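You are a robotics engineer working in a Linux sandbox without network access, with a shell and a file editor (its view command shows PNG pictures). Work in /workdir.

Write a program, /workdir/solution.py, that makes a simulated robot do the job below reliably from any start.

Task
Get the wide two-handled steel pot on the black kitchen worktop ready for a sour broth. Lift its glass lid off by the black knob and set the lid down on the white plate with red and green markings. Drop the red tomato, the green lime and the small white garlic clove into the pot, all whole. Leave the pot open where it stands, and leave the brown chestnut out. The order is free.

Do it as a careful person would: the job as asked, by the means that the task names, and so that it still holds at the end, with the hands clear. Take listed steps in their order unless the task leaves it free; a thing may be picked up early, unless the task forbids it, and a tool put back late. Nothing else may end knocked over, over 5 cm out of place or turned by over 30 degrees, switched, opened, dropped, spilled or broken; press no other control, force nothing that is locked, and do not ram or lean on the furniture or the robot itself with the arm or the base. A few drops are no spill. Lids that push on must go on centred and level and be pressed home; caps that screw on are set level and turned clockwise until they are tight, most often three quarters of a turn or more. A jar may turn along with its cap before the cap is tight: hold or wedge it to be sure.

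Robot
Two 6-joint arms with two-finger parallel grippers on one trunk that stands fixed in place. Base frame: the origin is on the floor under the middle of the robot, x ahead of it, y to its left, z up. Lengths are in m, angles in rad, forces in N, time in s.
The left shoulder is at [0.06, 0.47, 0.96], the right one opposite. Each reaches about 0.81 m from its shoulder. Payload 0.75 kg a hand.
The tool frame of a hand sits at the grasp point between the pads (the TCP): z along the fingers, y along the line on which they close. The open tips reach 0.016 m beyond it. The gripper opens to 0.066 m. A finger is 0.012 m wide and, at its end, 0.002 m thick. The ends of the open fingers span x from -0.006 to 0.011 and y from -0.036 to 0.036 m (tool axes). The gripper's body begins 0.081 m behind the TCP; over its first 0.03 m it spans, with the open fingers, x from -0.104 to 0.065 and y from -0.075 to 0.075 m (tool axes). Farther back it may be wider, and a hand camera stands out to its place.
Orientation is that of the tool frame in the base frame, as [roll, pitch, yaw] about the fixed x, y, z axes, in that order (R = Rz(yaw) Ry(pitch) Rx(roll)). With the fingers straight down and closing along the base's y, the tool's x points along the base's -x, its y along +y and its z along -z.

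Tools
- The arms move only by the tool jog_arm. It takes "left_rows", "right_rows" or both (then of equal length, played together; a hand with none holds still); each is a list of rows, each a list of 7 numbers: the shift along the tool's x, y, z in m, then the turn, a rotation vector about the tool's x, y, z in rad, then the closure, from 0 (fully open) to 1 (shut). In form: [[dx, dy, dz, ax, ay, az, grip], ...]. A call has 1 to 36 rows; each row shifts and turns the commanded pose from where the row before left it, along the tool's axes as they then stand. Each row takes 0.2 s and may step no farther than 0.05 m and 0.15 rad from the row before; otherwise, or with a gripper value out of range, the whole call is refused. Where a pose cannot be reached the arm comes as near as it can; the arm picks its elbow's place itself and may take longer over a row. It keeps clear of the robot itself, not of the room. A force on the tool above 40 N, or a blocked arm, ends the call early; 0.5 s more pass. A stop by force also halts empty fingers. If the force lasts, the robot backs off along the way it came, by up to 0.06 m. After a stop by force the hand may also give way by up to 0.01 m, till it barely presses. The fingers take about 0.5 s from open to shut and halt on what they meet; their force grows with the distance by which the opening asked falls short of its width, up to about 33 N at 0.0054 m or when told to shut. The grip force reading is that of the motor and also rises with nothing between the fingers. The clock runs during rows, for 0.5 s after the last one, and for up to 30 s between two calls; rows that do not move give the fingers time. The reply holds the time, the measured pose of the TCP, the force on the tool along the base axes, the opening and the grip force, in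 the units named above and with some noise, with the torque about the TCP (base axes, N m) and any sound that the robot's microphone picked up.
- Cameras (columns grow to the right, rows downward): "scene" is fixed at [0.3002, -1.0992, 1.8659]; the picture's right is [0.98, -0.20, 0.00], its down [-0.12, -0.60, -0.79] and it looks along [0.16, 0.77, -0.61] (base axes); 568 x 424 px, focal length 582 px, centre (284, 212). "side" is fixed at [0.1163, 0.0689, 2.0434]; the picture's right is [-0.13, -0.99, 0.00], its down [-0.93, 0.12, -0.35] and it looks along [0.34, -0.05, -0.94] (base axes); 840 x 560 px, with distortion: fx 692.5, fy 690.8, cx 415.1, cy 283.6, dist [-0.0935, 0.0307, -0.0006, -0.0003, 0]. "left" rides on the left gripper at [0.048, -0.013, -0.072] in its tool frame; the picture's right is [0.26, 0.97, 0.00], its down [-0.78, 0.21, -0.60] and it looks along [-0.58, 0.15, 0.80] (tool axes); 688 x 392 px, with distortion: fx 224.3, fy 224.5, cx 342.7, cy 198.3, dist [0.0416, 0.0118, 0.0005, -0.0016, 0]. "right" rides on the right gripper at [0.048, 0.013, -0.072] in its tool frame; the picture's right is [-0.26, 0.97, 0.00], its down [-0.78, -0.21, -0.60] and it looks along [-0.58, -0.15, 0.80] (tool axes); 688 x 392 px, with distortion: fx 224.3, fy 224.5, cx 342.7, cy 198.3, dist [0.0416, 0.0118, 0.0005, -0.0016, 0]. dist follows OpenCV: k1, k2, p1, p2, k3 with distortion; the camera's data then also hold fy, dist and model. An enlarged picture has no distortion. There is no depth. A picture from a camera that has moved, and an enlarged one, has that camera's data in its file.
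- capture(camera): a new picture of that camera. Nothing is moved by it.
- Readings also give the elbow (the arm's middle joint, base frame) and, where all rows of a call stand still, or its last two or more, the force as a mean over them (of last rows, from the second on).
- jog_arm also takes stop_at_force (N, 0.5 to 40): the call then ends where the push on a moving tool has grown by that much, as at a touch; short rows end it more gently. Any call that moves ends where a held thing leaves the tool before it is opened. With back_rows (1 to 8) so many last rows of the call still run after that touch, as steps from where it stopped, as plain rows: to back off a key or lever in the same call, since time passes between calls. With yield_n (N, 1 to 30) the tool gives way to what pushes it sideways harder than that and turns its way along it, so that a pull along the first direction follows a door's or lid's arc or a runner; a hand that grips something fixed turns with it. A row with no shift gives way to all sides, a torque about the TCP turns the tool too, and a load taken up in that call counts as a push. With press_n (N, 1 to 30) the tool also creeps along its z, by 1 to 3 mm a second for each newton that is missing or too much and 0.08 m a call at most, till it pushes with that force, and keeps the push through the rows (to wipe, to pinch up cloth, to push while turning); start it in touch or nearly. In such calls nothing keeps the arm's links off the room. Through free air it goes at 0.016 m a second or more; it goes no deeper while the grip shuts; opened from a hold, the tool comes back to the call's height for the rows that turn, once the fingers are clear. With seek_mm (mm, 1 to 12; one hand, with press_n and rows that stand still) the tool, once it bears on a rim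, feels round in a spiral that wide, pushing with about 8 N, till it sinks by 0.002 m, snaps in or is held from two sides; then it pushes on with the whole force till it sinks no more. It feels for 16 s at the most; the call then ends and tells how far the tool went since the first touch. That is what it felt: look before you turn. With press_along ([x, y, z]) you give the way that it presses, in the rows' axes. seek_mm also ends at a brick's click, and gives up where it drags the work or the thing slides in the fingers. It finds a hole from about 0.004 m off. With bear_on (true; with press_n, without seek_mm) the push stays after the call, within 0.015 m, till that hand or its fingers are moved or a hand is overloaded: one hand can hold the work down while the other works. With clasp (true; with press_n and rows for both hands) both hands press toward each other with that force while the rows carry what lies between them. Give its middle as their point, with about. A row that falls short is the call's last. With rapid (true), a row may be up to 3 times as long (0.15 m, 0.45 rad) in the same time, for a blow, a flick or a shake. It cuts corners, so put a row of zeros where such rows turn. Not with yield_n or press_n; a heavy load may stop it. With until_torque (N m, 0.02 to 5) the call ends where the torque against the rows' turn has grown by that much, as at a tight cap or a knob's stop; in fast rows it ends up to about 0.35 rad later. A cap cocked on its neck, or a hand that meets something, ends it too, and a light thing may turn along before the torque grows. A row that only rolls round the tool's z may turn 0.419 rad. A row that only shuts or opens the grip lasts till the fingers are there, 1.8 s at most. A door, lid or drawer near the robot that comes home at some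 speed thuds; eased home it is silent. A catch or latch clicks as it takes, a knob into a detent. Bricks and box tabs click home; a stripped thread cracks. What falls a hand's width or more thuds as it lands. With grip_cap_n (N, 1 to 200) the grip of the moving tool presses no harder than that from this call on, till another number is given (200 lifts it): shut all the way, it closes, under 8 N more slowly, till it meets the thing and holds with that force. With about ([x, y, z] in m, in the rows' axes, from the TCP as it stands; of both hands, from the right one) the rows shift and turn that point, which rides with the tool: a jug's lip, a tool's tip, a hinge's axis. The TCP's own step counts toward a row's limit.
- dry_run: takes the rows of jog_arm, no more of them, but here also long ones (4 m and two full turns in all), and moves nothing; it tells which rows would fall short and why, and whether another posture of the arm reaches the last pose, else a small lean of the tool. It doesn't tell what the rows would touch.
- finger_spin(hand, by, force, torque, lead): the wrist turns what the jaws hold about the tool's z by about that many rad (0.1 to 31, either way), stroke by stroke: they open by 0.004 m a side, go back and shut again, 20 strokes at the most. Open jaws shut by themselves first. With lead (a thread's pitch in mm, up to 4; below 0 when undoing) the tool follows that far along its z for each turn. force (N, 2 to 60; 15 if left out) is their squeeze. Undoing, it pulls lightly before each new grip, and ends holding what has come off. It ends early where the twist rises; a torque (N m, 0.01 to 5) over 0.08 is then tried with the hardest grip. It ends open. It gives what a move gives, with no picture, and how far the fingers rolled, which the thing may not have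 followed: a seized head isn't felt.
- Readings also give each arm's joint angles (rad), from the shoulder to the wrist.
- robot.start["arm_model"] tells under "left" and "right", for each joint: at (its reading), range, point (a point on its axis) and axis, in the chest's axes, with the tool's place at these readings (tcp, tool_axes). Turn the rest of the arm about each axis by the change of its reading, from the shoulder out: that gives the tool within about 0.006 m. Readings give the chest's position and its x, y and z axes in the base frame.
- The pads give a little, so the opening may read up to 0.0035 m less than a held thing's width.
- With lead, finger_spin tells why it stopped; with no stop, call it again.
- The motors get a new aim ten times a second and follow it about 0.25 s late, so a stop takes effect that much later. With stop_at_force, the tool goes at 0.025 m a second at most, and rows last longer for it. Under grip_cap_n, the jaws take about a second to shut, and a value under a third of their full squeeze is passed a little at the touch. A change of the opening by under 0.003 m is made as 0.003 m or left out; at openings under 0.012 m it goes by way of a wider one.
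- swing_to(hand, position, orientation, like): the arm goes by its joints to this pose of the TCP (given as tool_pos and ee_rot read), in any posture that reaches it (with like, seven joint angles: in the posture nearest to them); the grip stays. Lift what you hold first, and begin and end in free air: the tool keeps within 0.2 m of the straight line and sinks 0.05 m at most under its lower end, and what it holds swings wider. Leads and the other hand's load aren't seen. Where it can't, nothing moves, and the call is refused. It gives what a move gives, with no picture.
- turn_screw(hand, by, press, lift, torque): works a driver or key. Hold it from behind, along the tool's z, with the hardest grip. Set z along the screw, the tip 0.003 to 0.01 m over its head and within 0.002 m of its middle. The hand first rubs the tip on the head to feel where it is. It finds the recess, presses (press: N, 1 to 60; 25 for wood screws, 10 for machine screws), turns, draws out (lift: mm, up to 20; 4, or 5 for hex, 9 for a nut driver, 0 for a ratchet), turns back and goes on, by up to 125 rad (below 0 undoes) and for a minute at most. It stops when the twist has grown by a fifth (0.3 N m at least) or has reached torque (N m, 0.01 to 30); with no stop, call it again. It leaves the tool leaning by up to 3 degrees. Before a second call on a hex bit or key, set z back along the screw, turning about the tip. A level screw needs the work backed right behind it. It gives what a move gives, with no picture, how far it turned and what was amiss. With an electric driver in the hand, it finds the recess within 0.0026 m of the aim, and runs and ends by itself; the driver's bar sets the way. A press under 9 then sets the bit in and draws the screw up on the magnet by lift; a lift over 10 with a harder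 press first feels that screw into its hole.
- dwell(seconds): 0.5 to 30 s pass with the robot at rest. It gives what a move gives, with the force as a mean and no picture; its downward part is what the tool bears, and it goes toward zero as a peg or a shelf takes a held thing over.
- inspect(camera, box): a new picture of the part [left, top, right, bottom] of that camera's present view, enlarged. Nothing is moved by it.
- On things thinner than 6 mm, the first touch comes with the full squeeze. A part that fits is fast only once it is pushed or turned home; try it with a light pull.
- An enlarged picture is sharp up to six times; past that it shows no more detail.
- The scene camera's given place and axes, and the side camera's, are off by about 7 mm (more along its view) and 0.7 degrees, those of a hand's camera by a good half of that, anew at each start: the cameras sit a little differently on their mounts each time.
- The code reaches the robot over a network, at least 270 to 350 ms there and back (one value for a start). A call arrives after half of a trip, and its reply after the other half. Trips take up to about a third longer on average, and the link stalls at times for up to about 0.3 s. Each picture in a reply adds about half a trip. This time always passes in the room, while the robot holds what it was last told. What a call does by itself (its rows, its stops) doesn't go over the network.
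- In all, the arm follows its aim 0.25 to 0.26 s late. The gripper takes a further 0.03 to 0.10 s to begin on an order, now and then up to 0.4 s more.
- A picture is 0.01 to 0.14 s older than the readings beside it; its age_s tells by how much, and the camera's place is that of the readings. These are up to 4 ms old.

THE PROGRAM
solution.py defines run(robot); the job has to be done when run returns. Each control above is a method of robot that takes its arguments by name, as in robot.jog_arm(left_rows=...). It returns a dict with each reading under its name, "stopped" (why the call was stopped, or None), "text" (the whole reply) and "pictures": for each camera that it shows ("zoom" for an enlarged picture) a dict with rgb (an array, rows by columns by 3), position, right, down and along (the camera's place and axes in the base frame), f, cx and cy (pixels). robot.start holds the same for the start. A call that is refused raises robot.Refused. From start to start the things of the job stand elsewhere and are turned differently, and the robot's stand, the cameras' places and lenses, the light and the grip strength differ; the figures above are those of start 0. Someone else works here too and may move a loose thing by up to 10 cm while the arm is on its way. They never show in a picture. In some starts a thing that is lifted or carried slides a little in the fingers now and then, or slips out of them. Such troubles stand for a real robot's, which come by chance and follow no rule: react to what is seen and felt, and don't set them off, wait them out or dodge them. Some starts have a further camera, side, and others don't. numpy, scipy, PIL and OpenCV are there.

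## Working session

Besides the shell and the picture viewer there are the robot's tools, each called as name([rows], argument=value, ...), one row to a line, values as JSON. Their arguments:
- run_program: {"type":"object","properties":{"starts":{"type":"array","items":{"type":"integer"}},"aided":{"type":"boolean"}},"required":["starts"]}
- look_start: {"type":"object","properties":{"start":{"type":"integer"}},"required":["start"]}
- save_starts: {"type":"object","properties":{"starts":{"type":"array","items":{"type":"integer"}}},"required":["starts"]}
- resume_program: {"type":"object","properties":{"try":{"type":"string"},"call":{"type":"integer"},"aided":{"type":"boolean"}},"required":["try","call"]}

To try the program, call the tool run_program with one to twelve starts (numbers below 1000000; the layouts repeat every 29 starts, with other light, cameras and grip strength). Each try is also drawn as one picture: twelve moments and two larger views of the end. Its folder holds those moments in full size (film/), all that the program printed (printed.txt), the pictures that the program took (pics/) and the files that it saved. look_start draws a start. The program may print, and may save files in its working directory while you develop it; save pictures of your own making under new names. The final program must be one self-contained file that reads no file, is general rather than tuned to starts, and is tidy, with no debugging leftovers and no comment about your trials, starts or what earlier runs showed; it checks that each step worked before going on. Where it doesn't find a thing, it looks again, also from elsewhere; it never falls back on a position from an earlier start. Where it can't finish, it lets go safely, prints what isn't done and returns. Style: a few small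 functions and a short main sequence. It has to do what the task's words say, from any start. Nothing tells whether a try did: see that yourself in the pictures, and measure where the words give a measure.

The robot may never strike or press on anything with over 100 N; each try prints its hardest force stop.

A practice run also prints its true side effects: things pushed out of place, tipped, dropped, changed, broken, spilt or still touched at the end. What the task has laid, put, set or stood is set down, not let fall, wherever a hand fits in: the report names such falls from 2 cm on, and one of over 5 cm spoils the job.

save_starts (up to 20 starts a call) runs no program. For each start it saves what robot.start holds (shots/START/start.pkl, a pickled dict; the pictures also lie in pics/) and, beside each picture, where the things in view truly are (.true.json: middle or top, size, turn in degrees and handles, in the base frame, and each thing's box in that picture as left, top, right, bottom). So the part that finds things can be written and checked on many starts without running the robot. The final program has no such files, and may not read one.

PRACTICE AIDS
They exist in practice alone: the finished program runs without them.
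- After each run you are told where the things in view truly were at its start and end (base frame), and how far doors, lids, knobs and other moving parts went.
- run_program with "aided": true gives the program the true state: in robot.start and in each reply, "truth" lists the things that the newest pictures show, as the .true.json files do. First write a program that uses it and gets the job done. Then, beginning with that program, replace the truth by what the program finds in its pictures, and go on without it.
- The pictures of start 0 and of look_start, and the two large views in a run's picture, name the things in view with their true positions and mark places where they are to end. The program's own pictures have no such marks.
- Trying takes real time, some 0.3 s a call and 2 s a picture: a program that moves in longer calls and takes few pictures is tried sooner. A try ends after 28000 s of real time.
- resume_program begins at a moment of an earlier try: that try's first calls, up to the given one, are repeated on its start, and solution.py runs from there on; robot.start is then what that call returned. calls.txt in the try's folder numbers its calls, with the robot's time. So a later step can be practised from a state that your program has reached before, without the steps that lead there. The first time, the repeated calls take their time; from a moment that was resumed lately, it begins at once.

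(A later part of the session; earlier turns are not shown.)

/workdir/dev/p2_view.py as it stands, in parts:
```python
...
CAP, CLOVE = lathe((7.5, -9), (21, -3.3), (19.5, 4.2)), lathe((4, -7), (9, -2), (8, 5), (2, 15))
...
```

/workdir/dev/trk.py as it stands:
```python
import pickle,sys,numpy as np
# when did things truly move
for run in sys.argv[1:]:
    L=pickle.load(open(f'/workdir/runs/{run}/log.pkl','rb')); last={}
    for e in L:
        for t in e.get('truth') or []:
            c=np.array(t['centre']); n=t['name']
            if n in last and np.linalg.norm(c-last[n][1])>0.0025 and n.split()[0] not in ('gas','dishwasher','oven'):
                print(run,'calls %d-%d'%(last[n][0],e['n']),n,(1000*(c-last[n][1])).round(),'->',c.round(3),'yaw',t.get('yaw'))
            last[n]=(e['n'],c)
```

run_program(starts=[1001,2002,3003,40004,50005,60006,700007,800008,900009,123456,234567,345678], aided=true)

```text
start 1001: the program ran to its end; ended at 367 s after 144 calls; force stops 0; side effects: none; picture: runs/015_start1001/film.png
truly, at the start (base frame, m): steel pot lid middle [0.662, -0.104, 1.028], turned 85.0 degrees; breakfast plate middle [0.607, -0.326, 0.931], turned -178.0 degrees; tomato middle [0.511, 0.098, 0.944], turned -110.0 degrees; steel pot middle [0.662, -0.104, 0.962], turned 175.0 degrees; lime middle [0.629, 0.16, 0.943], turned -180.0 degrees; garlic clove middle [0.512, 0.372, 0.931], turned -86.0 degrees
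truly, at the end (base frame, m): steel pot lid middle [0.603, -0.324, 0.966], turned 84.0 degrees; breakfast plate middle [0.607, -0.326, 0.931], turned -178.0 degrees; tomato middle [0.603, -0.132, 0.952], turned -86.0 degrees; steel pot middle [0.662, -0.104, 0.962], turned 175.0 degrees; lime middle [0.658, -0.133, 0.947], turned 162.0 degrees; garlic clove middle [0.628, -0.089, 0.935], turned -138.0 degrees; dishwasher power button middle [0.509, 0.422, 0.806], slid to -0.0 (shut 0.0, open 0.002); dishwasher program dial middle [0.5, 0.359, 0.812], turned to 0.0 degrees (shut 0.0, open 240.0); gas hob front left knob middle [0.605, 0.725, 0.94], turned to 0.0 degrees (shut 0.0, open 160.0)
truly, parts that move: dishwasher program dial turns from 0 (shut) to 240 (open) degrees: 0 at the start, 0 to 0 on the way, 0 at the end; gas hob front left knob turns from 0 (shut) to 160 (open) degrees: 0 at the start, 0 to 0 on the way, 0 at the end; kitchen top drawer slides from 0 (shut) to 410 (open) mm: 0 at the start, 0 to 0 on the way, 0 at the end; kettle switch turns from 0 (shut) to 14 (open) degrees: 0 at the start, 0 to 0 on the way, 0 at the end; dishwasher power button slides from 0 (shut) to 2 (open) mm: -0 at the start, -0 to -0 on the way, -0 at the end; gas hob back left knob turns from 0 (shut) to 160 (open) degrees: 0 at the start, 0 to 0 on the way, 0 at the end; oven temperature dial turns from 0 (shut) to 260 (open) degrees: 0 at the start, 0 to 0 on the way, 0 at the end
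liR toR liL liR gaL gaR calls 144 pictures 60 time 365.4 side

start 2002: the program ran to its end; ended at 243 s after 99 calls; force stops 1, the hardest at 40 N; side effects: none; picture: runs/015_start2002/film.png
truly, at the start (base frame, m): steel pot lid middle [0.6, -0.126, 1.028], turned 93.0 degrees; breakfast plate middle [0.59, -0.376, 0.931], turned -90.0 degrees; tomato middle [0.588, 0.054, 0.944], turned -62.0 degrees; steel pot middle [0.6, -0.126, 0.962], turned -177.0 degrees; lime middle [0.651, 0.253, 0.943], turned -152.0 degrees; garlic clove middle [0.702, 0.34, 0.931], turned 7.0 degrees; dishwasher program dial middle [0.5, 0.459, 0.812], turned to 0.0 degrees (shut 0.0, open 240.0); dishwasher power button middle [0.509, 0.521, 0.806], slid to -0.0 (shut 0.0, open 0.002)
truly, at the end (base frame, m): steel pot lid middle [0.594, -0.383, 0.966], turned 91.0 degrees; breakfast plate middle [0.59, -0.378, 0.931], turned -87.0 degrees; tomato middle [0.602, -0.13, 0.951], turned -131.0 degrees; steel pot middle [0.6, -0.126, 0.962], turned -177.0 degrees; lime middle [0.548, -0.087, 0.95], turned -20.0 degrees; garlic clove middle [0.594, -0.089, 0.932], turned -7.0 degrees; dishwasher program dial middle [0.5, 0.459, 0.812], turned to 0.0 degrees (shut 0.0, open 240.0)
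truly, parts that move: dishwasher program dial turns from 0 (shut) to 240 (open) degrees: 0 at the start, 0 to 0 on the way, 0 at the end; dishwasher power button slides from 0 (shut) to 2 (open) mm: -0 at the start, -0 to -0 on the way, -0 at the end; kitchen top drawer slides from 0 (shut) to 410 (open) mm: 0 at the start, 0 to 0 on the way, 0 at the end; dishwasher start button slides from 0 (shut) to 2 (open) mm: -0 at the start, -0 to -0 on the way, -0 at the end; kettle switch turns from 0 (shut) to 14 (open) degrees: 0 at the start, 0 to 0 on the way, 0 at the end
[call 72 stopped: stopped in row 3 (left hand): the force on the tool passed its limit at 40 N (the readings]
liR toL liL gaL calls 99 pictures 46 time 241.8 side

start 3003: the program ran to its end; ended at 257 s after 101 calls; force stops 0; side effects: none; picture: runs/015_start3003/film.png
truly, at the start (base frame, m): steel pot lid middle [0.585, -0.028, 1.028], turned -90.0 degrees; breakfast plate middle [0.599, -0.296, 0.931], turned -45.0 degrees; tomato middle [0.549, 0.166, 0.944], turned -146.0 degrees; steel pot middle [0.585, -0.028, 0.962], turned 0.0 degrees; lime middle [0.56, 0.322, 0.943], turned -90.0 degrees; garlic clove middle [0.644, 0.36, 0.931], turned -15.0 degrees; dishwasher start button middle [0.509, 0.177, 0.806], slid to -0.0 (shut 0.0, open 0.002)
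truly, at the end (base frame, m): steel pot lid middle [0.6, -0.287, 0.966], turned -92.0 degrees; breakfast plate middle [0.598, -0.296, 0.931], turned -46.0 degrees; tomato middle [0.594, -0.085, 0.952], turned 166.0 degrees; steel pot middle [0.585, -0.028, 0.962], turned 0.0 degrees; lime middle [0.543, -0.048, 0.947], turned -58.0 degrees; garlic clove middle [0.594, 0.002, 0.936], turned -47.0 degrees
truly, parts that move: dishwasher start button slides from 0 (shut) to 2 (open) mm: -0 at the start, -0 to -0 on the way, -0 at the end; dishwasher program dial turns from 0 (shut) to 240 (open) degrees: 0 at the start, 0 to 0 on the way, 0 at the end; kitchen top drawer slides from 0 (shut) to 410 (open) mm: 0 at the start, 0 to 0 on the way, 0 at the end; kettle switch turns from 0 (shut) to 14 (open) degrees: 0 at the start, 0 to 0 on the way, 0 at the end
liR toL liL gaL calls 101 pictures 48 time 255.5 side

start 40004: the program ran to its end; ended at 272 s after 109 calls; force stops 0; side effects: none; picture: runs/015_start40004/film.png
truly, at the start (base frame, m): steel pot lid middle [0.636, -0.075, 1.028], turned -80.0 degrees; breakfast plate middle [0.602, -0.31, 0.931], turned 1.0 degrees; tomato middle [0.608, 0.128, 0.944], turned -6.0 degrees; steel pot middle [0.636, -0.075, 0.962], turned 10.0 degrees; lime middle [0.577, 0.234, 0.943], turned 28.0 degrees; garlic clove middle [0.614, 0.413, 0.931], turned -138.0 degrees; dishwasher program dial middle [0.5, 0.459, 0.812], turned to 0.0 degrees (shut 0.0, open 240.0); dishwasher power button middle [0.509, 0.522, 0.806], slid to -0.0 (shut 0.0, open 0.002)
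truly, at the end (base frame, m): steel pot lid middle [0.608, -0.308, 0.966], turned -81.0 degrees; breakfast plate middle [0.602, -0.31, 0.931], turned 1.0 degrees; tomato middle [0.694, -0.098, 0.95], turned 117.0 degrees; steel pot middle [0.636, -0.075, 0.962], turned 10.0 degrees; lime middle [0.637, -0.012, 0.946], turned -18.0 degrees; garlic clove middle [0.593, -0.063, 0.931], turned -106.0 degrees
truly, parts that move: dishwasher program dial turns from 0 (shut) to 240 (open) degrees: 0 at the start, 0 to 0 on the way, 0 at the end; dishwasher power button slides from 0 (shut) to 2 (open) mm: -0 at the start, -0 to -0 on the way, -0 at the end; kettle switch turns from 0 (shut) to 14 (open) degrees: 0 at the start, 0 to 0 on the way, 0 at the end; kitchen top drawer slides from 0 (shut) to 410 (open) mm: 0 at the start, 0 to 0 on the way, 0 at the end; gas hob front left knob turns from 0 (shut) to 160 (open) degrees: 0 at the start, 0 to 0 on the way, 0 at the end; gas hob back left knob turns from 0 (shut) to 160 (open) degrees: 0 at the start, 0 to 0 on the way, 0 at the end
Trouble: the tomato is not where it was seen
liR toL toL liL gaL calls 109 pictures 52 time 270.6 side

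start 50005: the program ran to its end; ended at 241 s after 99 calls; force stops 0; side effects: none; picture: runs/015_start50005/film.png
truly, at the start (base frame, m): steel pot lid middle [0.607, -0.09, 1.028], turned -87.0 degrees; breakfast plate middle [0.59, -0.31, 0.931], turned -90.0 degrees; tomato middle [0.627, 0.155, 0.944], turned 162.0 degrees; steel pot middle [0.607, -0.09, 0.962], turned 3.0 degrees; lime middle [0.626, 0.317, 0.943], turned 100.0 degrees; garlic clove middle [0.502, 0.323, 0.931], turned -10.0 degrees; dishwasher start button middle [0.509, 0.227, 0.806], slid to -0.0 (shut 0.0, open 0.002)
truly, at the end (base frame, m): steel pot lid middle [0.592, -0.302, 0.966], turned -83.0 degrees; breakfast plate middle [0.59, -0.31, 0.931], turned -90.0 degrees; tomato middle [0.597, -0.07, 0.948], turned 149.0 degrees; steel pot middle [0.607, -0.09, 0.962], turned 3.0 degrees; lime middle [0.544, -0.087, 0.947], turned 64.0 degrees; garlic clove middle [0.623, -0.021, 0.931], turned 99.0 degrees; dishwasher program dial middle [0.5, 0.509, 0.812], turned to 0.0 degrees (shut 0.0, open 240.0)
truly, parts that move: dishwasher start button slides from 0 (shut) to 2 (open) mm: -0 at the start, -0 to -0 on the way, -0 at the end; dishwasher program dial turns from 0 (shut) to 240 (open) degrees: 0 at the start, 0 to 0 on the way, 0 at the end; kitchen top drawer slides from 0 (shut) to 410 (open) mm: 0 at the start, 0 to 0 on the way, 0 at the end; kettle switch turns from 0 (shut) to 14 (open) degrees: 0 at the start, 0 to 0 on the way, 0 at the end; dishwasher power button slides from 0 (shut) to 2 (open) mm: -0 at the start, -0 to -0 on the way, -0 at the end
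liR toL gaL liL calls 99 pictures 46 time 240.2 side

start 60006: the program ran to its end; ended at 241 s after 99 calls; force stops 0; side effects: none; picture: runs/015_start60006/film.png
truly, at the start (base frame, m): steel pot lid middle [0.613, -0.092, 1.028], turned 81.0 degrees; breakfast plate middle [0.59, -0.345, 0.931], turned -90.0 degrees; tomato middle [0.546, 0.13, 0.944], turned 3.0 degrees; steel pot middle [0.613, -0.092, 0.962], turned 171.0 degrees; lime middle [0.642, 0.113, 0.943], turned 106.0 degrees; garlic clove middle [0.577, 0.244, 0.931], turned -109.0 degrees
truly, at the end (base frame, m): steel pot lid middle [0.582, -0.349, 0.966], turned 81.0 degrees; breakfast plate middle [0.59, -0.345, 0.931], turned -90.0 degrees; tomato middle [0.659, -0.127, 0.948], turned 117.0 degrees; steel pot middle [0.613, -0.092, 0.962], turned 171.0 degrees; lime middle [0.622, -0.068, 0.947], turned 59.0 degrees; garlic clove middle [0.565, -0.06, 0.931], turned -175.0 degrees; dishwasher program dial middle [0.5, 0.459, 0.812], turned to 0.0 degrees (shut 0.0, open 240.0)
truly, parts that move: dishwasher program dial turns from 0 (shut) to 240 (open) degrees: 0 at the start, 0 to 0 on the way, 0 at the end; kitchen top drawer slides from 0 (shut) to 410 (open) mm: 0 at the start, 0 to 0 on the way, 0 at the end; kettle switch turns from 0 (shut) to 14 (open) degrees: 0 at the start, 0 to 0 on the way, 0 at the end
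liR toL gaL liL calls 99 pictures 46 time 240.2 side

start 700007: the program ran to its end; ended at 275 s after 112 calls; force stops 0; side effects: none; picture: runs/015_start700007/film.png
truly, at the start (base frame, m): steel pot lid middle [0.613, -0.092, 1.028], turned 81.0 degrees; breakfast plate middle [0.59, -0.345, 0.931], turned -90.0 degrees; tomato middle [0.546, 0.13, 0.944], turned 3.0 degrees; steel pot middle [0.613, -0.092, 0.962], turned 171.0 degrees; lime middle [0.642, 0.113, 0.943], turned 106.0 degrees; garlic clove middle [0.577, 0.244, 0.931], turned -109.0 degrees
truly, at the end (base frame, m): steel pot lid middle [0.592, -0.352, 0.966], turned 82.0 degrees; breakfast plate middle [0.59, -0.346, 0.931], turned -89.0 degrees; tomato middle [0.59, -0.082, 0.948], turned -14.0 degrees; steel pot middle [0.613, -0.092, 0.962], turned 171.0 degrees; lime middle [0.553, -0.122, 0.948], turned 100.0 degrees; garlic clove middle [0.607, -0.011, 0.934], turned -117.0 degrees; dishwasher program dial middle [0.5, 0.459, 0.812], turned to 0.0 degrees (shut 0.0, open 240.0)
truly, parts that move: dishwasher program dial turns from 0 (shut) to 240 (open) degrees: 0 at the start, 0 to 0 on the way, 0 at the end; kitchen top drawer slides from 0 (shut) to 410 (open) mm: 0 at the start, 0 to 0 on the way, 0 at the end; kettle switch turns from 0 (shut) to 14 (open) degrees: 0 at the start, 0 to 0 on the way, 0 at the end
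Trouble: the tomato is not where it was seen
liR toL toL gaL liL calls 112 pictures 52 time 273.9 side

start 800008: the program ran to its end; ended at 363 s after 143 calls; force stops 0; side effects: none; picture: runs/015_start800008/film.png
truly, at the start (base frame, m): steel pot lid middle [0.637, -0.166, 1.028], turned 88.0 degrees; breakfast plate middle [0.576, -0.408, 0.931], turned -80.0 degrees; tomato middle [0.538, -0.005, 0.944], turned -7.0 degrees; steel pot middle [0.637, -0.166, 0.962], turned 178.0 degrees; lime middle [0.588, 0.077, 0.943], turned -21.0 degrees; garlic clove middle [0.582, 0.407, 0.931], turned -138.0 degrees; gas hob front left knob middle [0.605, 0.625, 0.94], turned to 0.0 degrees (shut 0.0, open 160.0)
truly, at the end (base frame, m): steel pot lid middle [0.57, -0.408, 0.966], turned 90.0 degrees; breakfast plate middle [0.576, -0.408, 0.931], turned -80.0 degrees; tomato middle [0.641, -0.177, 0.948], turned -22.0 degrees; steel pot middle [0.637, -0.166, 0.962], turned 178.0 degrees; lime middle [0.599, -0.208, 0.948], turned -40.0 degrees; garlic clove middle [0.584, -0.145, 0.932], turned -23.0 degrees; gas hob front left knob middle [0.605, 0.625, 0.94], turned to 0.0 degrees (shut 0.0, open 160.0); dishwasher program dial middle [0.5, 0.259, 0.812], turned to 0.0 degrees (shut 0.0, open 240.0); oven temperature dial middle [0.507, 0.68, 0.808], turned to 0.0 degrees (shut 0.0, open 260.0)
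truly, parts that move: gas hob front left knob turns from 0 (shut) to 160 (open) degrees: 0 at the start, 0 to 0 on the way, 0 at the end; dishwasher program dial turns from 0 (shut) to 240 (open) degrees: 0 at the start, 0 to 0 on the way, 0 at the end; oven temperature dial turns from 0 (shut) to 260 (open) degrees: 0 at the start, 0 to 0 on the way, 0 at the end; kitchen top drawer slides from 0 (shut) to 410 (open) mm: 0 at the start, 0 to 0 on the way, 0 at the end; kettle switch turns from 0 (shut) to 14 (open) degrees: 0 at the start, 0 to 0 on the way, 0 at the end; dishwasher power button slides from 0 (shut) to 2 (open) mm: -0 at the start, -0 to -0 on the way, -0 at the end; gas hob back left knob turns from 0 (shut) to 160 (open) degrees: 0 at the start, 0 to 0 on the way, 0 at the end; gas hob back right knob turns from 0 (shut) to 160 (open) degrees: 0 at the start, 0 to 0 on the way, 0 at the end
liR toR liL liR gaL gaR calls 143 pictures 60 time 361.9 side

start 900009: the program ran to its end; ended at 278 s after 109 calls; force stops 0; side effects: garlic clove on the floor; garlic clove was dropped, not set down; picture: runs/015_start900009/film.png
truly, at the start (base frame, m): steel pot lid middle [0.585, -0.073, 1.028], turned -90.0 degrees; breakfast plate middle [0.602, -0.298, 0.931], turned 1.0 degrees; tomato middle [0.663, 0.107, 0.944], turned 36.0 degrees; steel pot middle [0.585, -0.073, 0.962], turned 0.0 degrees; lime middle [0.562, 0.184, 0.943], turned -142.0 degrees; garlic clove middle [0.53, 0.334, 0.931], turned -165.0 degrees
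truly, at the end (base frame, m): steel pot lid middle [0.604, -0.297, 0.966], turned -90.0 degrees; breakfast plate middle [0.602, -0.298, 0.931], turned 1.0 degrees; tomato middle [0.574, -0.121, 0.948], turned -95.0 degrees; steel pot middle [0.584, -0.073, 0.962], turned 0.0 degrees; lime middle [0.594, -0.056, 0.947], turned 138.0 degrees; garlic clove middle [0.404, 0.452, 0.01], turned -114.0 degrees; dishwasher program dial middle [0.5, 0.459, 0.812], turned to 0.0 degrees (shut 0.0, open 240.0)
truly, parts that move: dishwasher program dial turns from 0 (shut) to 240 (open) degrees: 0 at the start, 0 to 0 on the way, 0 at the end; dishwasher power button slides from 0 (shut) to 2 (open) mm: -0 at the start, -0 to -0 on the way, -0 at the end; kitchen top drawer slides from 0 (shut) to 410 (open) mm: 0 at the start, 0 to 0 on the way, 0 at the end; kettle switch turns from 0 (shut) to 14 (open) degrees: 0 at the start, 0 to 0 on the way, 0 at the end; dishwasher start button slides from 0 (shut) to 2 (open) mm: -0 at the start, -0 to -0 on the way, -0 at the end
[call 90 stopped: stopped in row 9 (left hand): the held thing left the tool; the commanded pose is now the ]
Trouble: the garlic slipped out of the fingers
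Not done: the garlic is not in the pot.
liR liL toL gaL calls 109 pictures 50 time 277.6 side

start 123456: the program ran to its end; ended at 347 s after 142 calls; force stops 0; side effects: none; picture: runs/015_start123456/film.png
truly, at the start (base frame, m): steel pot lid middle [0.585, -0.184, 1.028], turned -90.0 degrees; breakfast plate middle [0.626, -0.432, 0.931], turned 153.0 degrees; tomato middle [0.578, 0.032, 0.944], turned 1.0 degrees; steel pot middle [0.585, -0.184, 0.962], turned 0.0 degrees; lime middle [0.56, 0.166, 0.943], turned -90.0 degrees; garlic clove middle [0.582, 0.428, 0.931], turned 67.0 degrees; gas hob front left knob middle [0.605, 0.625, 0.94], turned to 0.0 degrees (shut 0.0, open 160.0)
truly, at the end (base frame, m): steel pot lid middle [0.629, -0.427, 0.966], turned -89.0 degrees; breakfast plate middle [0.626, -0.432, 0.931], turned 153.0 degrees; tomato middle [0.557, -0.178, 0.951], turned -15.0 degrees; steel pot middle [0.585, -0.184, 0.962], turned 0.0 degrees; lime middle [0.541, -0.231, 0.951], turned -29.0 degrees; garlic clove middle [0.608, -0.205, 0.931], turned 71.0 degrees; gas hob front left knob middle [0.605, 0.625, 0.94], turned to 0.0 degrees (shut 0.0, open 160.0); gas hob back left knob middle [0.725, 0.625, 0.94], turned to 0.0 degrees (shut 0.0, open 160.0)
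truly, parts that move: gas hob front left knob turns from 0 (shut) to 160 (open) degrees: 0 at the start, 0 to 0 on the way, 0 at the end; oven temperature dial turns from 0 (shut) to 260 (open) degrees: 0 at the start, 0 to 0 on the way, 0 at the end; gas hob back left knob turns from 0 (shut) to 160 (open) degrees: 0 at the start, 0 to 0 on the way, 0 at the end; kitchen top drawer slides from 0 (shut) to 410 (open) mm: 0 at the start, 0 to 0 on the way, 0 at the end; kettle switch turns from 0 (shut) to 14 (open) degrees: 0 at the start, 0 to 0 on the way, 0 at the end; gas hob back right knob turns from 0 (shut) to 160 (open) degrees: 0 at the start, 0 to 0 on the way, 0 at the end; gas hob front right knob turns from 0 (shut) to 160 (open) degrees: 0 at the start, 0 to 0 on the way, 0 at the end; dishwasher program dial turns from 0 (shut) to 240 (open) degrees: 0 at the start, 0 to 0 on the way, 0 at the end
liR toR liL liR gaL gaR calls 142 pictures 60 time 345.9 side

start 234567: the program ran to its end; ended at 379 s after 140 calls; force stops 0; side effects: none; picture: runs/015_start234567/film.png
truly, at the start (base frame, m): steel pot lid middle [0.662, -0.104, 1.028], turned 85.0 degrees; breakfast plate middle [0.607, -0.326, 0.931], turned -178.0 degrees; tomato middle [0.511, 0.098, 0.944], turned -110.0 degrees; steel pot middle [0.662, -0.104, 0.962], turned 175.0 degrees; lime middle [0.629, 0.16, 0.943], turned -180.0 degrees; garlic clove middle [0.512, 0.372, 0.931], turned -86.0 degrees; dishwasher power button middle [0.509, 0.421, 0.806], slid to -0.0 (shut 0.0, open 0.002); dishwasher program dial middle [0.5, 0.359, 0.812], turned to 0.0 degrees (shut 0.0, open 240.0)
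truly, at the end (base frame, m): steel pot lid middle [0.603, -0.329, 0.966], turned 85.0 degrees; breakfast plate middle [0.607, -0.326, 0.931], turned -178.0 degrees; tomato middle [0.606, -0.13, 0.952], turned -94.0 degrees; steel pot middle [0.662, -0.104, 0.962], turned 175.0 degrees; lime middle [0.646, -0.042, 0.946], turned -160.0 degrees; garlic clove middle [0.602, -0.095, 0.931], turned -45.0 degrees; dishwasher power button middle [0.509, 0.421, 0.806], slid to -0.0 (shut 0.0, open 0.002); dishwasher program dial middle [0.5, 0.359, 0.812], turned to 0.0 degrees (shut 0.0, open 240.0); gas hob front left knob middle [0.605, 0.725, 0.94], turned to 0.0 degrees (shut 0.0, open 160.0)
truly, parts that move: dishwasher power button slides from 0 (shut) to 2 (open) mm: -0 at the start, -0 to -0 on the way, -0 at the end; dishwasher program dial turns from 0 (shut) to 240 (open) degrees: 0 at the start, 0 to 0 on the way, 0 at the end; gas hob front left knob turns from 0 (shut) to 160 (open) degrees: 0 at the start, 0 to 0 on the way, 0 at the end; kitchen top drawer slides from 0 (shut) to 410 (open) mm: 0 at the start, 0 to 0 on the way, 0 at the end; kettle switch turns from 0 (shut) to 14 (open) degrees: 0 at the start, 0 to 0 on the way, 0 at the end; gas hob back left knob turns from 0 (shut) to 160 (open) degrees: 0 at the start, 0 to 0 on the way, 0 at the end
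liR toR liL liR gaL gaR calls 140 pictures 60 time 377.6 side

start 345678: the program ran to its end; ended at 240 s after 100 calls; force stops 0; side effects: none; picture: runs/015_start345678/film.png
truly, at the start (base frame, m): steel pot lid middle [0.585, -0.057, 1.028], turned -90.0 degrees; breakfast plate middle [0.59, -0.267, 0.931], turned -90.0 degrees; tomato middle [0.516, 0.148, 0.944], turned -169.0 degrees; steel pot middle [0.585, -0.057, 0.962], turned 0.0 degrees; lime middle [0.61, 0.315, 0.943], turned -86.0 degrees; garlic clove middle [0.592, 0.39, 0.931], turned 108.0 degrees
truly, at the end (base frame, m): steel pot lid middle [0.596, -0.278, 0.966], turned -93.0 degrees; breakfast plate middle [0.59, -0.267, 0.931], turned -90.0 degrees; tomato middle [0.574, -0.037, 0.948], turned -178.0 degrees; steel pot middle [0.585, -0.057, 0.962], turned 0.0 degrees; lime middle [0.609, 0.002, 0.947], turned -61.0 degrees; garlic clove middle [0.539, -0.095, 0.934], turned 143.0 degrees
truly, parts that move: dishwasher start button slides from 0 (shut) to 2 (open) mm: -0 at the start, -0 to -0 on the way, -0 at the end; kitchen top drawer slides from 0 (shut) to 410 (open) mm: 0 at the start, 0 to 0 on the way, 0 at the end; kettle switch turns from 0 (shut) to 14 (open) degrees: 0 at the start, 0 to 0 on the way, 0 at the end
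liR toL liL gaL calls 100 pictures 46 time 238.5 side
```

```bash
cd /workdir/dev; python trk.py 015_start900009 | tail -8; sed -n '/STEP left garlic/,$p' ../runs/015_start900009/notes.txt | cut -c1-260 | head -40; sed -n '86,94p' ../runs/015_start900009/calls.txt | cut -c1-300; ls ../runs/015_start900009/pics | tail -30
```

```text
015_start900009 calls 49-50 lime [ 2. -2.  7.] -> [ 0.572 -0.057  1.016] yaw 138.0
015_start900009 calls 50-51 lime [ 13.   0. -69.] -> [ 0.585 -0.057  0.947] yaw 136.0
015_start900009 calls 67-68 tomato [-19.  14. 108.] -> [0.645 0.121 1.053] yaw 35.0
015_start900009 calls 68-69 tomato [ -95. -168.    2.] -> [ 0.55  -0.047  1.055] yaw 25.0
015_start900009 calls 71-72 tomato [  8.  -3. -32.] -> [ 0.558 -0.05   1.022] yaw 25.0
015_start900009 calls 72-73 tomato [ 16. -71. -73.] -> [ 0.574 -0.121  0.949] yaw -95.0
015_start900009 calls 72-73 lime [9. 1. 0.] -> [ 0.594 -0.056  0.947] yaw 138.0
015_start900009 calls 89-90 garlic clove [-127.  118. -921.] -> [0.404 0.452 0.01 ] yaw -114.0
[78] STEP left garlic goal None tilt 32 bend 1.67 room 0.035 front 0.482 cpu 0.8
[79]   move l travel [0.459, 0.36, 1.12] err [-1.0, 3.9, 4.1] bend 1.41 sag [15, 8, 6, -16, -1, 9] w 0.0659
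[80]   move l travel [0.459, 0.36, 1.042] err [0.5, -3.1, -0.5] bend 1.66 sag [9, 13, 1, -17, 0, 6] w 0.0659
[82]   see pot ([0.575, -0.072, 1.005], 0.34, [-8.9, 0.9, 0.0]) 
[82]   see plate ([0.584, -0.295, 0.942], 0.43, [-18.3, 3.1, 0.0]) 
[82]   see garlic ([0.525, 0.34, 0.927], 0.74, [-5.4, 6.5, 0.0]) 
[82]   see chestnut ([0.69, 0.213, 0.929], 0.75, [-8.2, 5.4, 0.0]) 
[82]   see lid ([0.605, -0.296, 0.989], 0.64, [0.8, 1.4, -1.0]) 
[83] LOOK clove [0.537, 0.337, 0.928] score 0.71 range 0.210 from guess [12.2, -3.0, 0.8] ('from truth', [6.8, 3.5, 0.8])
[83]    offset [10.7, -10.4, 14.6]
[84]   move l settle [0.49, 0.351, 0.991] err [-0.7, -2.1, 1.9] bend 1.64 sag [6, 11, -2, -25, 4, 10] w 0.0659
[85] LOOK clove [0.522, 0.34, 0.922] score 0.71 range 0.148 from guess [-2.2, -1.0, -4.8] ('from truth', [-7.5, 5.5, -4.8])
[85]    offset [8.5, -11.4, 9.8]
[86]   move l settle [0.504, 0.347, 0.968] err [-0.7, 0.4, -2.1] bend 1.65 sag [4, 12, 3, -17, 1, 8] w 0.0659
[87] LOOK clove [0.523, 0.341, 0.925] score 0.66 range 0.120 from guess [-1.3, 0.1, -1.9] ('from truth', [-6.7, 6.6, -1.9])
[87]    offset [7.2, -11.3, 7.9]
[88]   move l settle [0.52, 0.342, 0.94] err [1.1, -1.4, 2.3] bend 1.64 sag [7, 11, -2, -40, 0, 31] w 0.0659
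[89] GRIP left 1.0 w 0.0160 [0.523, 0.34, 0.943]
[90] STOP stopped in row 9 (left hand): the held thing left the tool; the commanded pose is now the measured one
[90] says: heard: thud | stopped in row 9 (left hand): the held thing left the tool; the commanded pose is now the measured one
[90]   move l settle [0.52, 0.342, 1.06] err [0.0, 2.6, -15.6] bend 1.40 sag [7, 11, -2, -40, 0, 31] w 0.0000
[91] GRIP left 0.0 w 0.0659 [0.52, 0.344, 1.045]
[92]   move l travel [0.52, 0.344, 1.12] err [0.8, 1.5, -3.4] bend 1.15 sag [11, 14, 5, -41, -4, 31] w 0.0659
[93]   move l travel [0.373, 0.481, 1.162] err [-1.1, 4.7, 2.4] bend 1.82 sag [55, 7, 6, -60, -8, 60] w 0.0659
[95]   see lid ([0.605, -0.296, 0.989], 0.64, [0.8, 1.4, -1.0]) 
[95]   see plate ([0.585, -0.296, 0.942], 0.43, [-16.8, 2.4, 0.0]) 
[95]   see pot ([0.576, -0.074, 1.005], 0.34, [-7.9, -0.6, 0.0]) 
[95]   see tomato NONE in pot
[95]   see lime ([0.584, -0.058, 0.943], 0.49, [-9.8, -1.7, -4.0]) in pot
[95]   see garlic NONE 
[95]   see chestnut ([0.69, 0.213, 0.929], 0.75, [-8.2, 5.0, 0.0]) 
[96]   move l travel [0.391, 0.447, 1.162] err [0.9, 3.3, 1.5] bend 1.39 sag [34, 17, 4, -41, -5, 38] w 0.0659
[97]   see garlic NONE 
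[98]   move l travel [0.399, 0.244, 1.162] err [-0.8, 3.2, 6.9] bend 1.12 sag [21, 8, -3, -34, 5, 23] w 0.0659
[99]   see garlic NONE 
[100]   move l travel [0.351, 0.105, 1.162] err [-3.6, 3.9, 9.3] bend 0.84 sag [6, -4, 8, -16, 1, 12] w 0.0659
[101]   see garlic NONE 
[102]   move l travel [0.373, 0.481, 1.162] err [-1.7, 1.3, 4.9] bend 1.82 sag [39, 9, 2, -60, -2, 60] w 0.0659
[103]   move r travel [0.398, -0.438, 1.167] err [-2.5, -1.1, 5.4] bend 1.39 sag [4, 9, -3, -12, 6, 12] w 0.0659
[104]   see garlic NONE 
86 216.5 s jog_arm
87 216.8 s capture
88 218.8 s jog_arm
89 223.2 s jog_arm
90 226.3 s jog_arm
91 228.5 s jog_arm
92 230.2 s jog_arm
93 232.9 s jog_arm
94 233.2 s capture
095_side.json
095_side.png
096_scene.json
096_scene.png
100_side.json
100_side.png
101_scene.json
101_scene.png
102_left.json
102_left.png
104_left.json
104_left.png
106_left.json
106_left.png
115_side.json
115_side.png
116_scene.json
116_scene.png
119_left.json
119_left.png
121_left.json
121_left.png
123_left.json
123_left.png
127_right.json
127_right.png
129_right.json
129_right.png
131_right.json
131_right.png
```

View /workdir/runs/015_start900009/film.png

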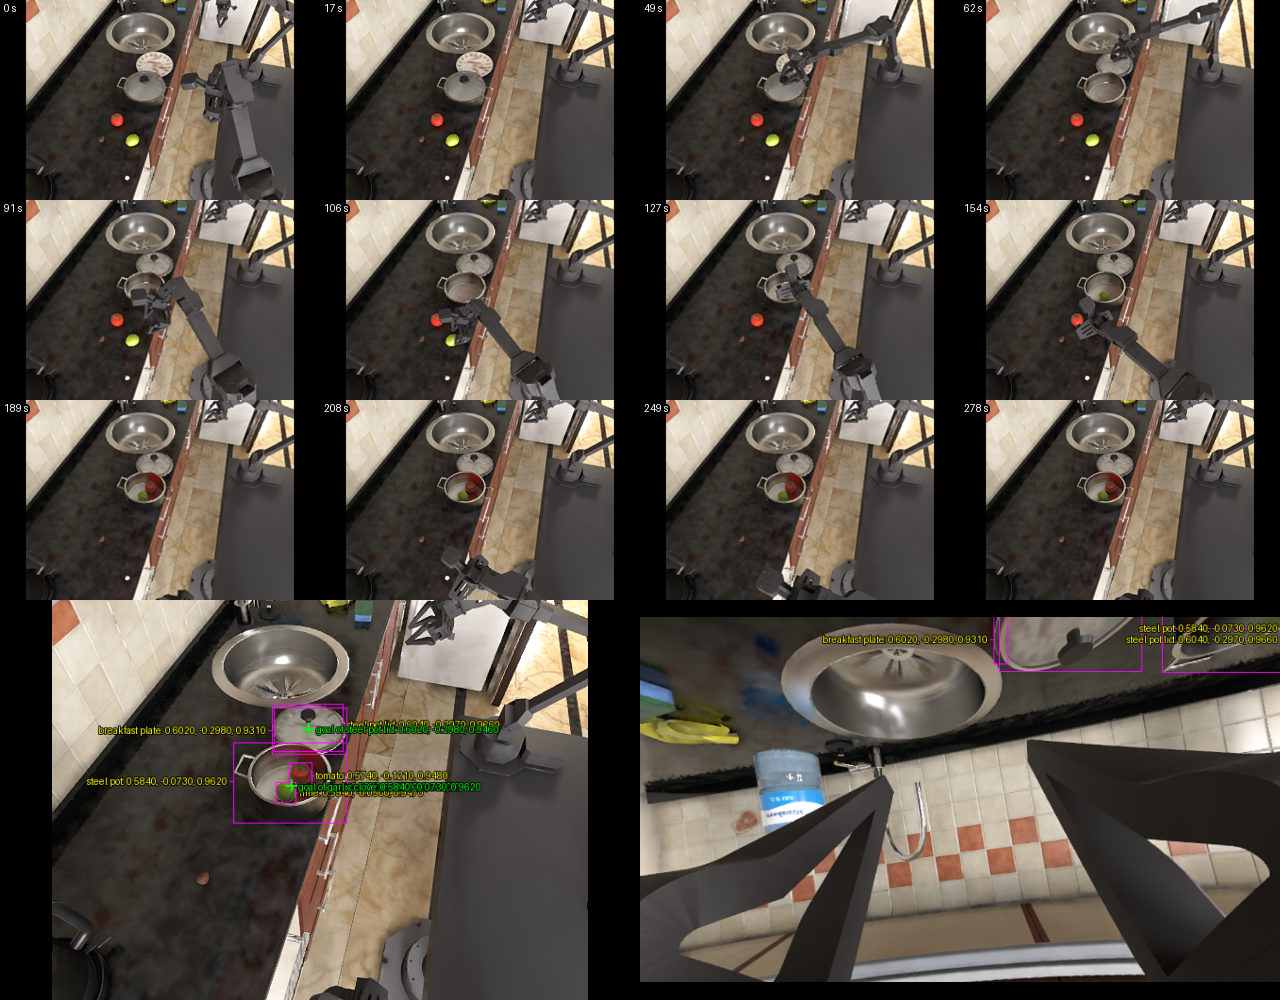

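```bash
cd /workdir; cat > solution.py <<'E'
import numpy as np
from scipy.spatial.transform import Rotation
def show(r, tag):
    R = Rotation.from_euler('xyz', r['left_ee_rot']).as_matrix(); p = np.array(r['left_tool_pos'])
    g = [t for t in r.get('truth', []) if t['name'] == 'garlic clove']
    print(tag, 't %.1f' % r['time_s'], p.round(4), 'w', r['left_gripper_width'], 'f', r['left_finger_force'], (g[0]['centre'], g[0].get('size'), g[0].get('yaw'), (1000 * (np.array(g[0]['centre']) - p) @ R).round(1)) if g else None, r['stopped'])
    return R
def run(robot):
    R = show(robot.start, 'start')
    robot.capture(camera='left')
    robot.inspect(camera='left', box=[260, 100, 440, 240])
    for k in range(10):
        r = robot.jog_arm(left_rows=[[*(np.array([0, 0, 0.012]) @ R).tolist(), 0, 0, 0, 1.0]])
        show(r, k)
        if k in (1, 5): robot.inspect(camera='left', box=[260, 100, 440, 240])
E
```

```text
(no output)
```

resume_program(try="015_start900009", call=89, aided=true)

```text
start 900009: the program ran to its end; ended at 238 s after 14 calls; force stops 0; side effects: garlic clove on the floor; picture: runs/016_start900009/film.png
truly, at the start (base frame, m): steel pot lid middle [0.585, -0.073, 1.028], turned -90.0 degrees; breakfast plate middle [0.602, -0.298, 0.931], turned 1.0 degrees; tomato middle [0.663, 0.107, 0.944], turned 36.0 degrees; steel pot middle [0.585, -0.073, 0.962], turned 0.0 degrees; lime middle [0.562, 0.184, 0.943], turned -142.0 degrees; garlic clove middle [0.53, 0.334, 0.931], turned -165.0 degrees
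truly, at the end (base frame, m): steel pot lid middle [0.604, -0.297, 0.966], turned -90.0 degrees; breakfast plate middle [0.602, -0.298, 0.931], turned 1.0 degrees; tomato middle [0.574, -0.121, 0.948], turned -95.0 degrees; steel pot middle [0.584, -0.073, 0.962], turned 0.0 degrees; lime middle [0.594, -0.056, 0.947], turned 138.0 degrees; garlic clove middle [0.159, 0.699, 0.012], turned 122.0 degrees; chestnut middle [0.698, 0.208, 0.929], turned -90.0 degrees; dishwasher program dial middle [0.5, 0.459, 0.812], turned to 0.0 degrees (shut 0.0, open 240.0); kettle switch middle [0.819, 0.39, 0.958], turned to 0.0 degrees (shut 0.0, open 14.0); kettle middle [0.859, 0.477, 1.043], turned -115.0 degrees; kettle base middle [0.87, 0.5, 0.931], turned -115.0 degrees
truly, parts that move: dishwasher program dial turns from 0 (shut) to 240 (open) degrees: 0 at the start, 0 to 0 on the way, 0 at the end; dishwasher power button slides from 0 (shut) to 2 (open) mm: -0 at the start, -0 to -0 on the way, -0 at the end; kitchen top drawer slides from 0 (shut) to 410 (open) mm: 0 at the start, 0 to 0 on the way, 0 at the end; dishwasher start button slides from 0 (shut) to 2 (open) mm: -0 at the start, -0 to -0 on the way, -0 at the end; kettle switch turns from 0 (shut) to 14 (open) degrees: 0 at the start, 0 to 0 on the way, 0 at the end
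start t 223.2 [0.5307 0.3289 0.9508] w 0.016 f 8.2 ([0.531, 0.334, 0.931], [0.018, 0.018, 0.022], -165.0, array([11.7,  5.1, 16. ])) None
0 t 225.4 [0.5299 0.3289 0.9534] w 0.016 f 8.2 ([0.53, 0.334, 0.934], [0.018, 0.018, 0.022], -165.0, array([11.4,  5. , 15.7])) None
1 t 226.6 [0.5299 0.329  0.9577] w 0.016 f 8.3 ([0.529, 0.334, 0.938], [0.018, 0.018, 0.022], -165.0, array([12.1,  4.6, 15.7])) None
2 t 228.2 [0.5302 0.3287 0.9673] w 0.016 f 8.7 ([0.53, 0.334, 0.948], [0.018, 0.018, 0.022], -165.0, array([11.4,  5.1, 15.7])) None
3 t 229.3 [0.5311 0.3284 0.9791] w 0.016 f 8.1 ([0.531, 0.334, 0.96], [0.018, 0.018, 0.022], -165.0, array([11.2,  5.4, 15.5])) None
4 t 230.4 [0.531  0.3284 0.9911] w 0.016 f 8.5 ([0.53, 0.334, 0.972], [0.018, 0.018, 0.022], -165.0, array([12. ,  5.2, 15.1])) None
5 t 231.5 [0.5316 0.3281 1.0029] w 0.016 f 8.7 ([0.531, 0.334, 0.983], [0.018, 0.018, 0.022], -165.0, array([12.1,  5.6, 15.9])) None
6 t 233.2 [0.5314 0.3283 1.0155] w 0.016 f 8.2 ([0.531, 0.334, 0.996], [0.018, 0.018, 0.022], -165.0, array([11.7,  5.4, 15.7])) None
7 t 235.3 [0.5322 0.3285 1.0285] w 0.0 f 17.6 ([0.161, 0.697, 0.012], [0.018, 0.018, 0.022], 122.0, array([914.8, 252.7, 637.3])) stopped in row 1 (left hand): the held thing left the tool; the commanded pose is now the measured one
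8 t 236.4 [0.5321 0.3287 1.036 ] w 0.0 f 18.5 ([0.16, 0.698, 0.012], [0.018, 0.018, 0.022], 122.0, array([912.6, 252.9, 653.1])) None
9 t 237.5 [0.5329 0.3283 1.048 ] w 0.0 f 18.2 ([0.16, 0.699, 0.012], [0.018, 0.018, 0.022], 122.0, array([919.7, 253.4, 663.1])) None
```

```bash
cd /workdir/runs/016_start900009; ls pics; python - <<'E'
import cv2,glob,numpy as np
f=sorted(glob.glob('pics/*zoom*.png')); ims=[cv2.resize(cv2.imread(x),(500,390)) for x in f]
cv2.imwrite('/workdir/dev/m.png',np.hstack(ims)); print(f)
E
```

```text
114_left.json
114_left.png
115_zoom.json
115_zoom.png
118_zoom.json
118_zoom.png
124_zoom.json
124_zoom.png
['pics/115_zoom.png', 'pics/118_zoom.png', 'pics/124_zoom.png']
```

View /workdir/dev/m.png

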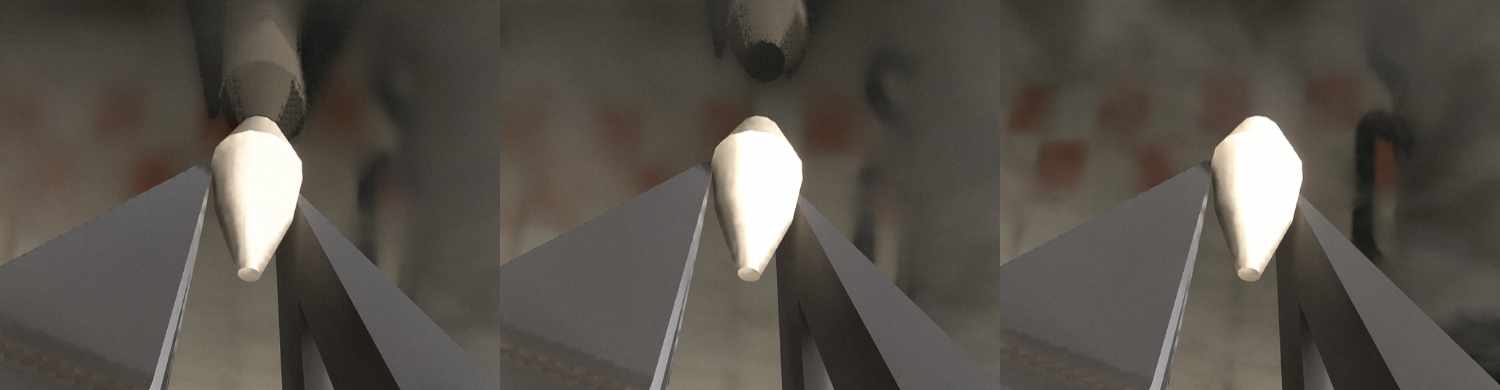

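```bash
cd /workdir; cat > dev/x_slip.py <<'E'
import numpy as np
from scipy.spatial.transform import Rotation
def show(r, tag):
    R = Rotation.from_euler('xyz', r['left_ee_rot']).as_matrix(); p = np.array(r['left_tool_pos'])
    g = [t for t in r.get('truth', []) if t['name'] == 'garlic clove']
    print(tag, 't %.1f' % r['time_s'], p.round(4), 'w', r['left_gripper_width'], 'f', r['left_finger_force'], (g[0]['centre'], g[0].get('yaw'), (1000 * (np.array(g[0]['centre']) - p) @ R).round(1)) if g else None, (r['stopped'] or '')[:60])
    return R
def run(robot):
    R = show(robot.start, 'start'); g = 1.0
    if DOWN: show(robot.jog_arm(left_rows=[[*(np.array([FWD, 0, -DOWN]) @ R).tolist(), 0, 0, 0, 0]]), 'down')
    r = robot.jog_arm(left_rows=[[0, 0, 0, 0, 0, 0, 1]] * 4, grip_cap_n=CAP); show(r, 'grip')
    if HOLD:
        g = 1 - (r['left_gripper_width'] - HOLD) / 0.066
        r = robot.jog_arm(left_rows=[[0, 0, 0, 0, 0, 0, g]] * 2); show(r, 'hold')
    robot.inspect(camera='left', box=[260, 100, 440, 240])
    for k in range(2):
        r = robot.jog_arm(left_rows=[[*(np.array([0, 0, 0.012]) @ R).tolist(), 0, 0, 0, g]] * (10 if k == 0 else 1)); show(r, k)
    robot.inspect(camera='left', box=[260, 100, 440, 240])
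E
(cat dev/x_slip.py; echo "DOWN, FWD, CAP, HOLD = 0, 0, 3, 0") > solution.py
```

```text
(no output)
```

resume_program(try="015_start900009", call=88, aided=true)

```text
start 900009: the program ran to its end; ended at 230 s after 5 calls; force stops 0; side effects: none; picture: runs/017_start900009/film.png
truly, at the start (base frame, m): steel pot lid middle [0.585, -0.073, 1.028], turned -90.0 degrees; breakfast plate middle [0.602, -0.298, 0.931], turned 1.0 degrees; tomato middle [0.663, 0.107, 0.944], turned 36.0 degrees; steel pot middle [0.585, -0.073, 0.962], turned 0.0 degrees; lime middle [0.562, 0.184, 0.943], turned -142.0 degrees; garlic clove middle [0.53, 0.334, 0.931], turned -165.0 degrees
truly, at the end (base frame, m): steel pot lid middle [0.604, -0.297, 0.966], turned -90.0 degrees; breakfast plate middle [0.602, -0.298, 0.931], turned 1.0 degrees; tomato middle [0.574, -0.121, 0.948], turned -95.0 degrees; steel pot middle [0.584, -0.073, 0.962], turned 0.0 degrees; lime middle [0.594, -0.056, 0.947], turned 138.0 degrees; garlic clove middle [0.525, 0.336, 0.932], turned -167.0 degrees; chestnut middle [0.698, 0.208, 0.929], turned -90.0 degrees; dishwasher program dial middle [0.5, 0.459, 0.812], turned to 0.0 degrees (shut 0.0, open 240.0); dishwasher start button middle [0.509, 0.177, 0.806], slid to -0.0 (shut 0.0, open 0.002); kettle switch middle [0.819, 0.39, 0.958], turned to 0.0 degrees (shut 0.0, open 14.0); dishwasher power button middle [0.509, 0.522, 0.806], slid to -0.0 (shut 0.0, open 0.002); kettle middle [0.859, 0.477, 1.043], turned -115.0 degrees; kettle base middle [0.87, 0.5, 0.931], turned -115.0 degrees
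truly, parts that move: dishwasher program dial turns from 0 (shut) to 240 (open) degrees: 0 at the start, 0 to 0 on the way, 0 at the end; dishwasher power button slides from 0 (shut) to 2 (open) mm: -0 at the start, -0 to -0 on the way, -0 at the end; kitchen top drawer slides from 0 (shut) to 410 (open) mm: 0 at the start, 0 to 0 on the way, 0 at the end; dishwasher start button slides from 0 (shut) to 2 (open) mm: -0 at the start, -0 to -0 on the way, -0 at the end; kettle switch turns from 0 (shut) to 14 (open) degrees: 0 at the start, 0 to 0 on the way, 0 at the end
start t 218.8 [0.5287 0.3291 0.9502] w 0.0659 f 0.1 ([0.53, 0.334, 0.931], -165.0, array([10.4,  5.2, 16.1])) 
grip t 223.8 [0.5308 0.3287 0.9506] w 0.0164 f 3.6 ([0.53, 0.334, 0.931], -165.0, array([12.5,  5. , 15.2])) 
0 t 227.9 [0.5325 0.3284 1.0516] w 0.0004 f 0.1 ([0.526, 0.336, 0.932], -166.0, array([67.9,  6.3, 98.8])) stopped in row 10 (left hand): the held thing left the tool;
1 t 229.0 [0.5316 0.3286 1.0589] w 0.0004 f 0.1 ([0.525, 0.336, 0.932], -167.0, array([ 71. ,   6.1, 105.5]))
```

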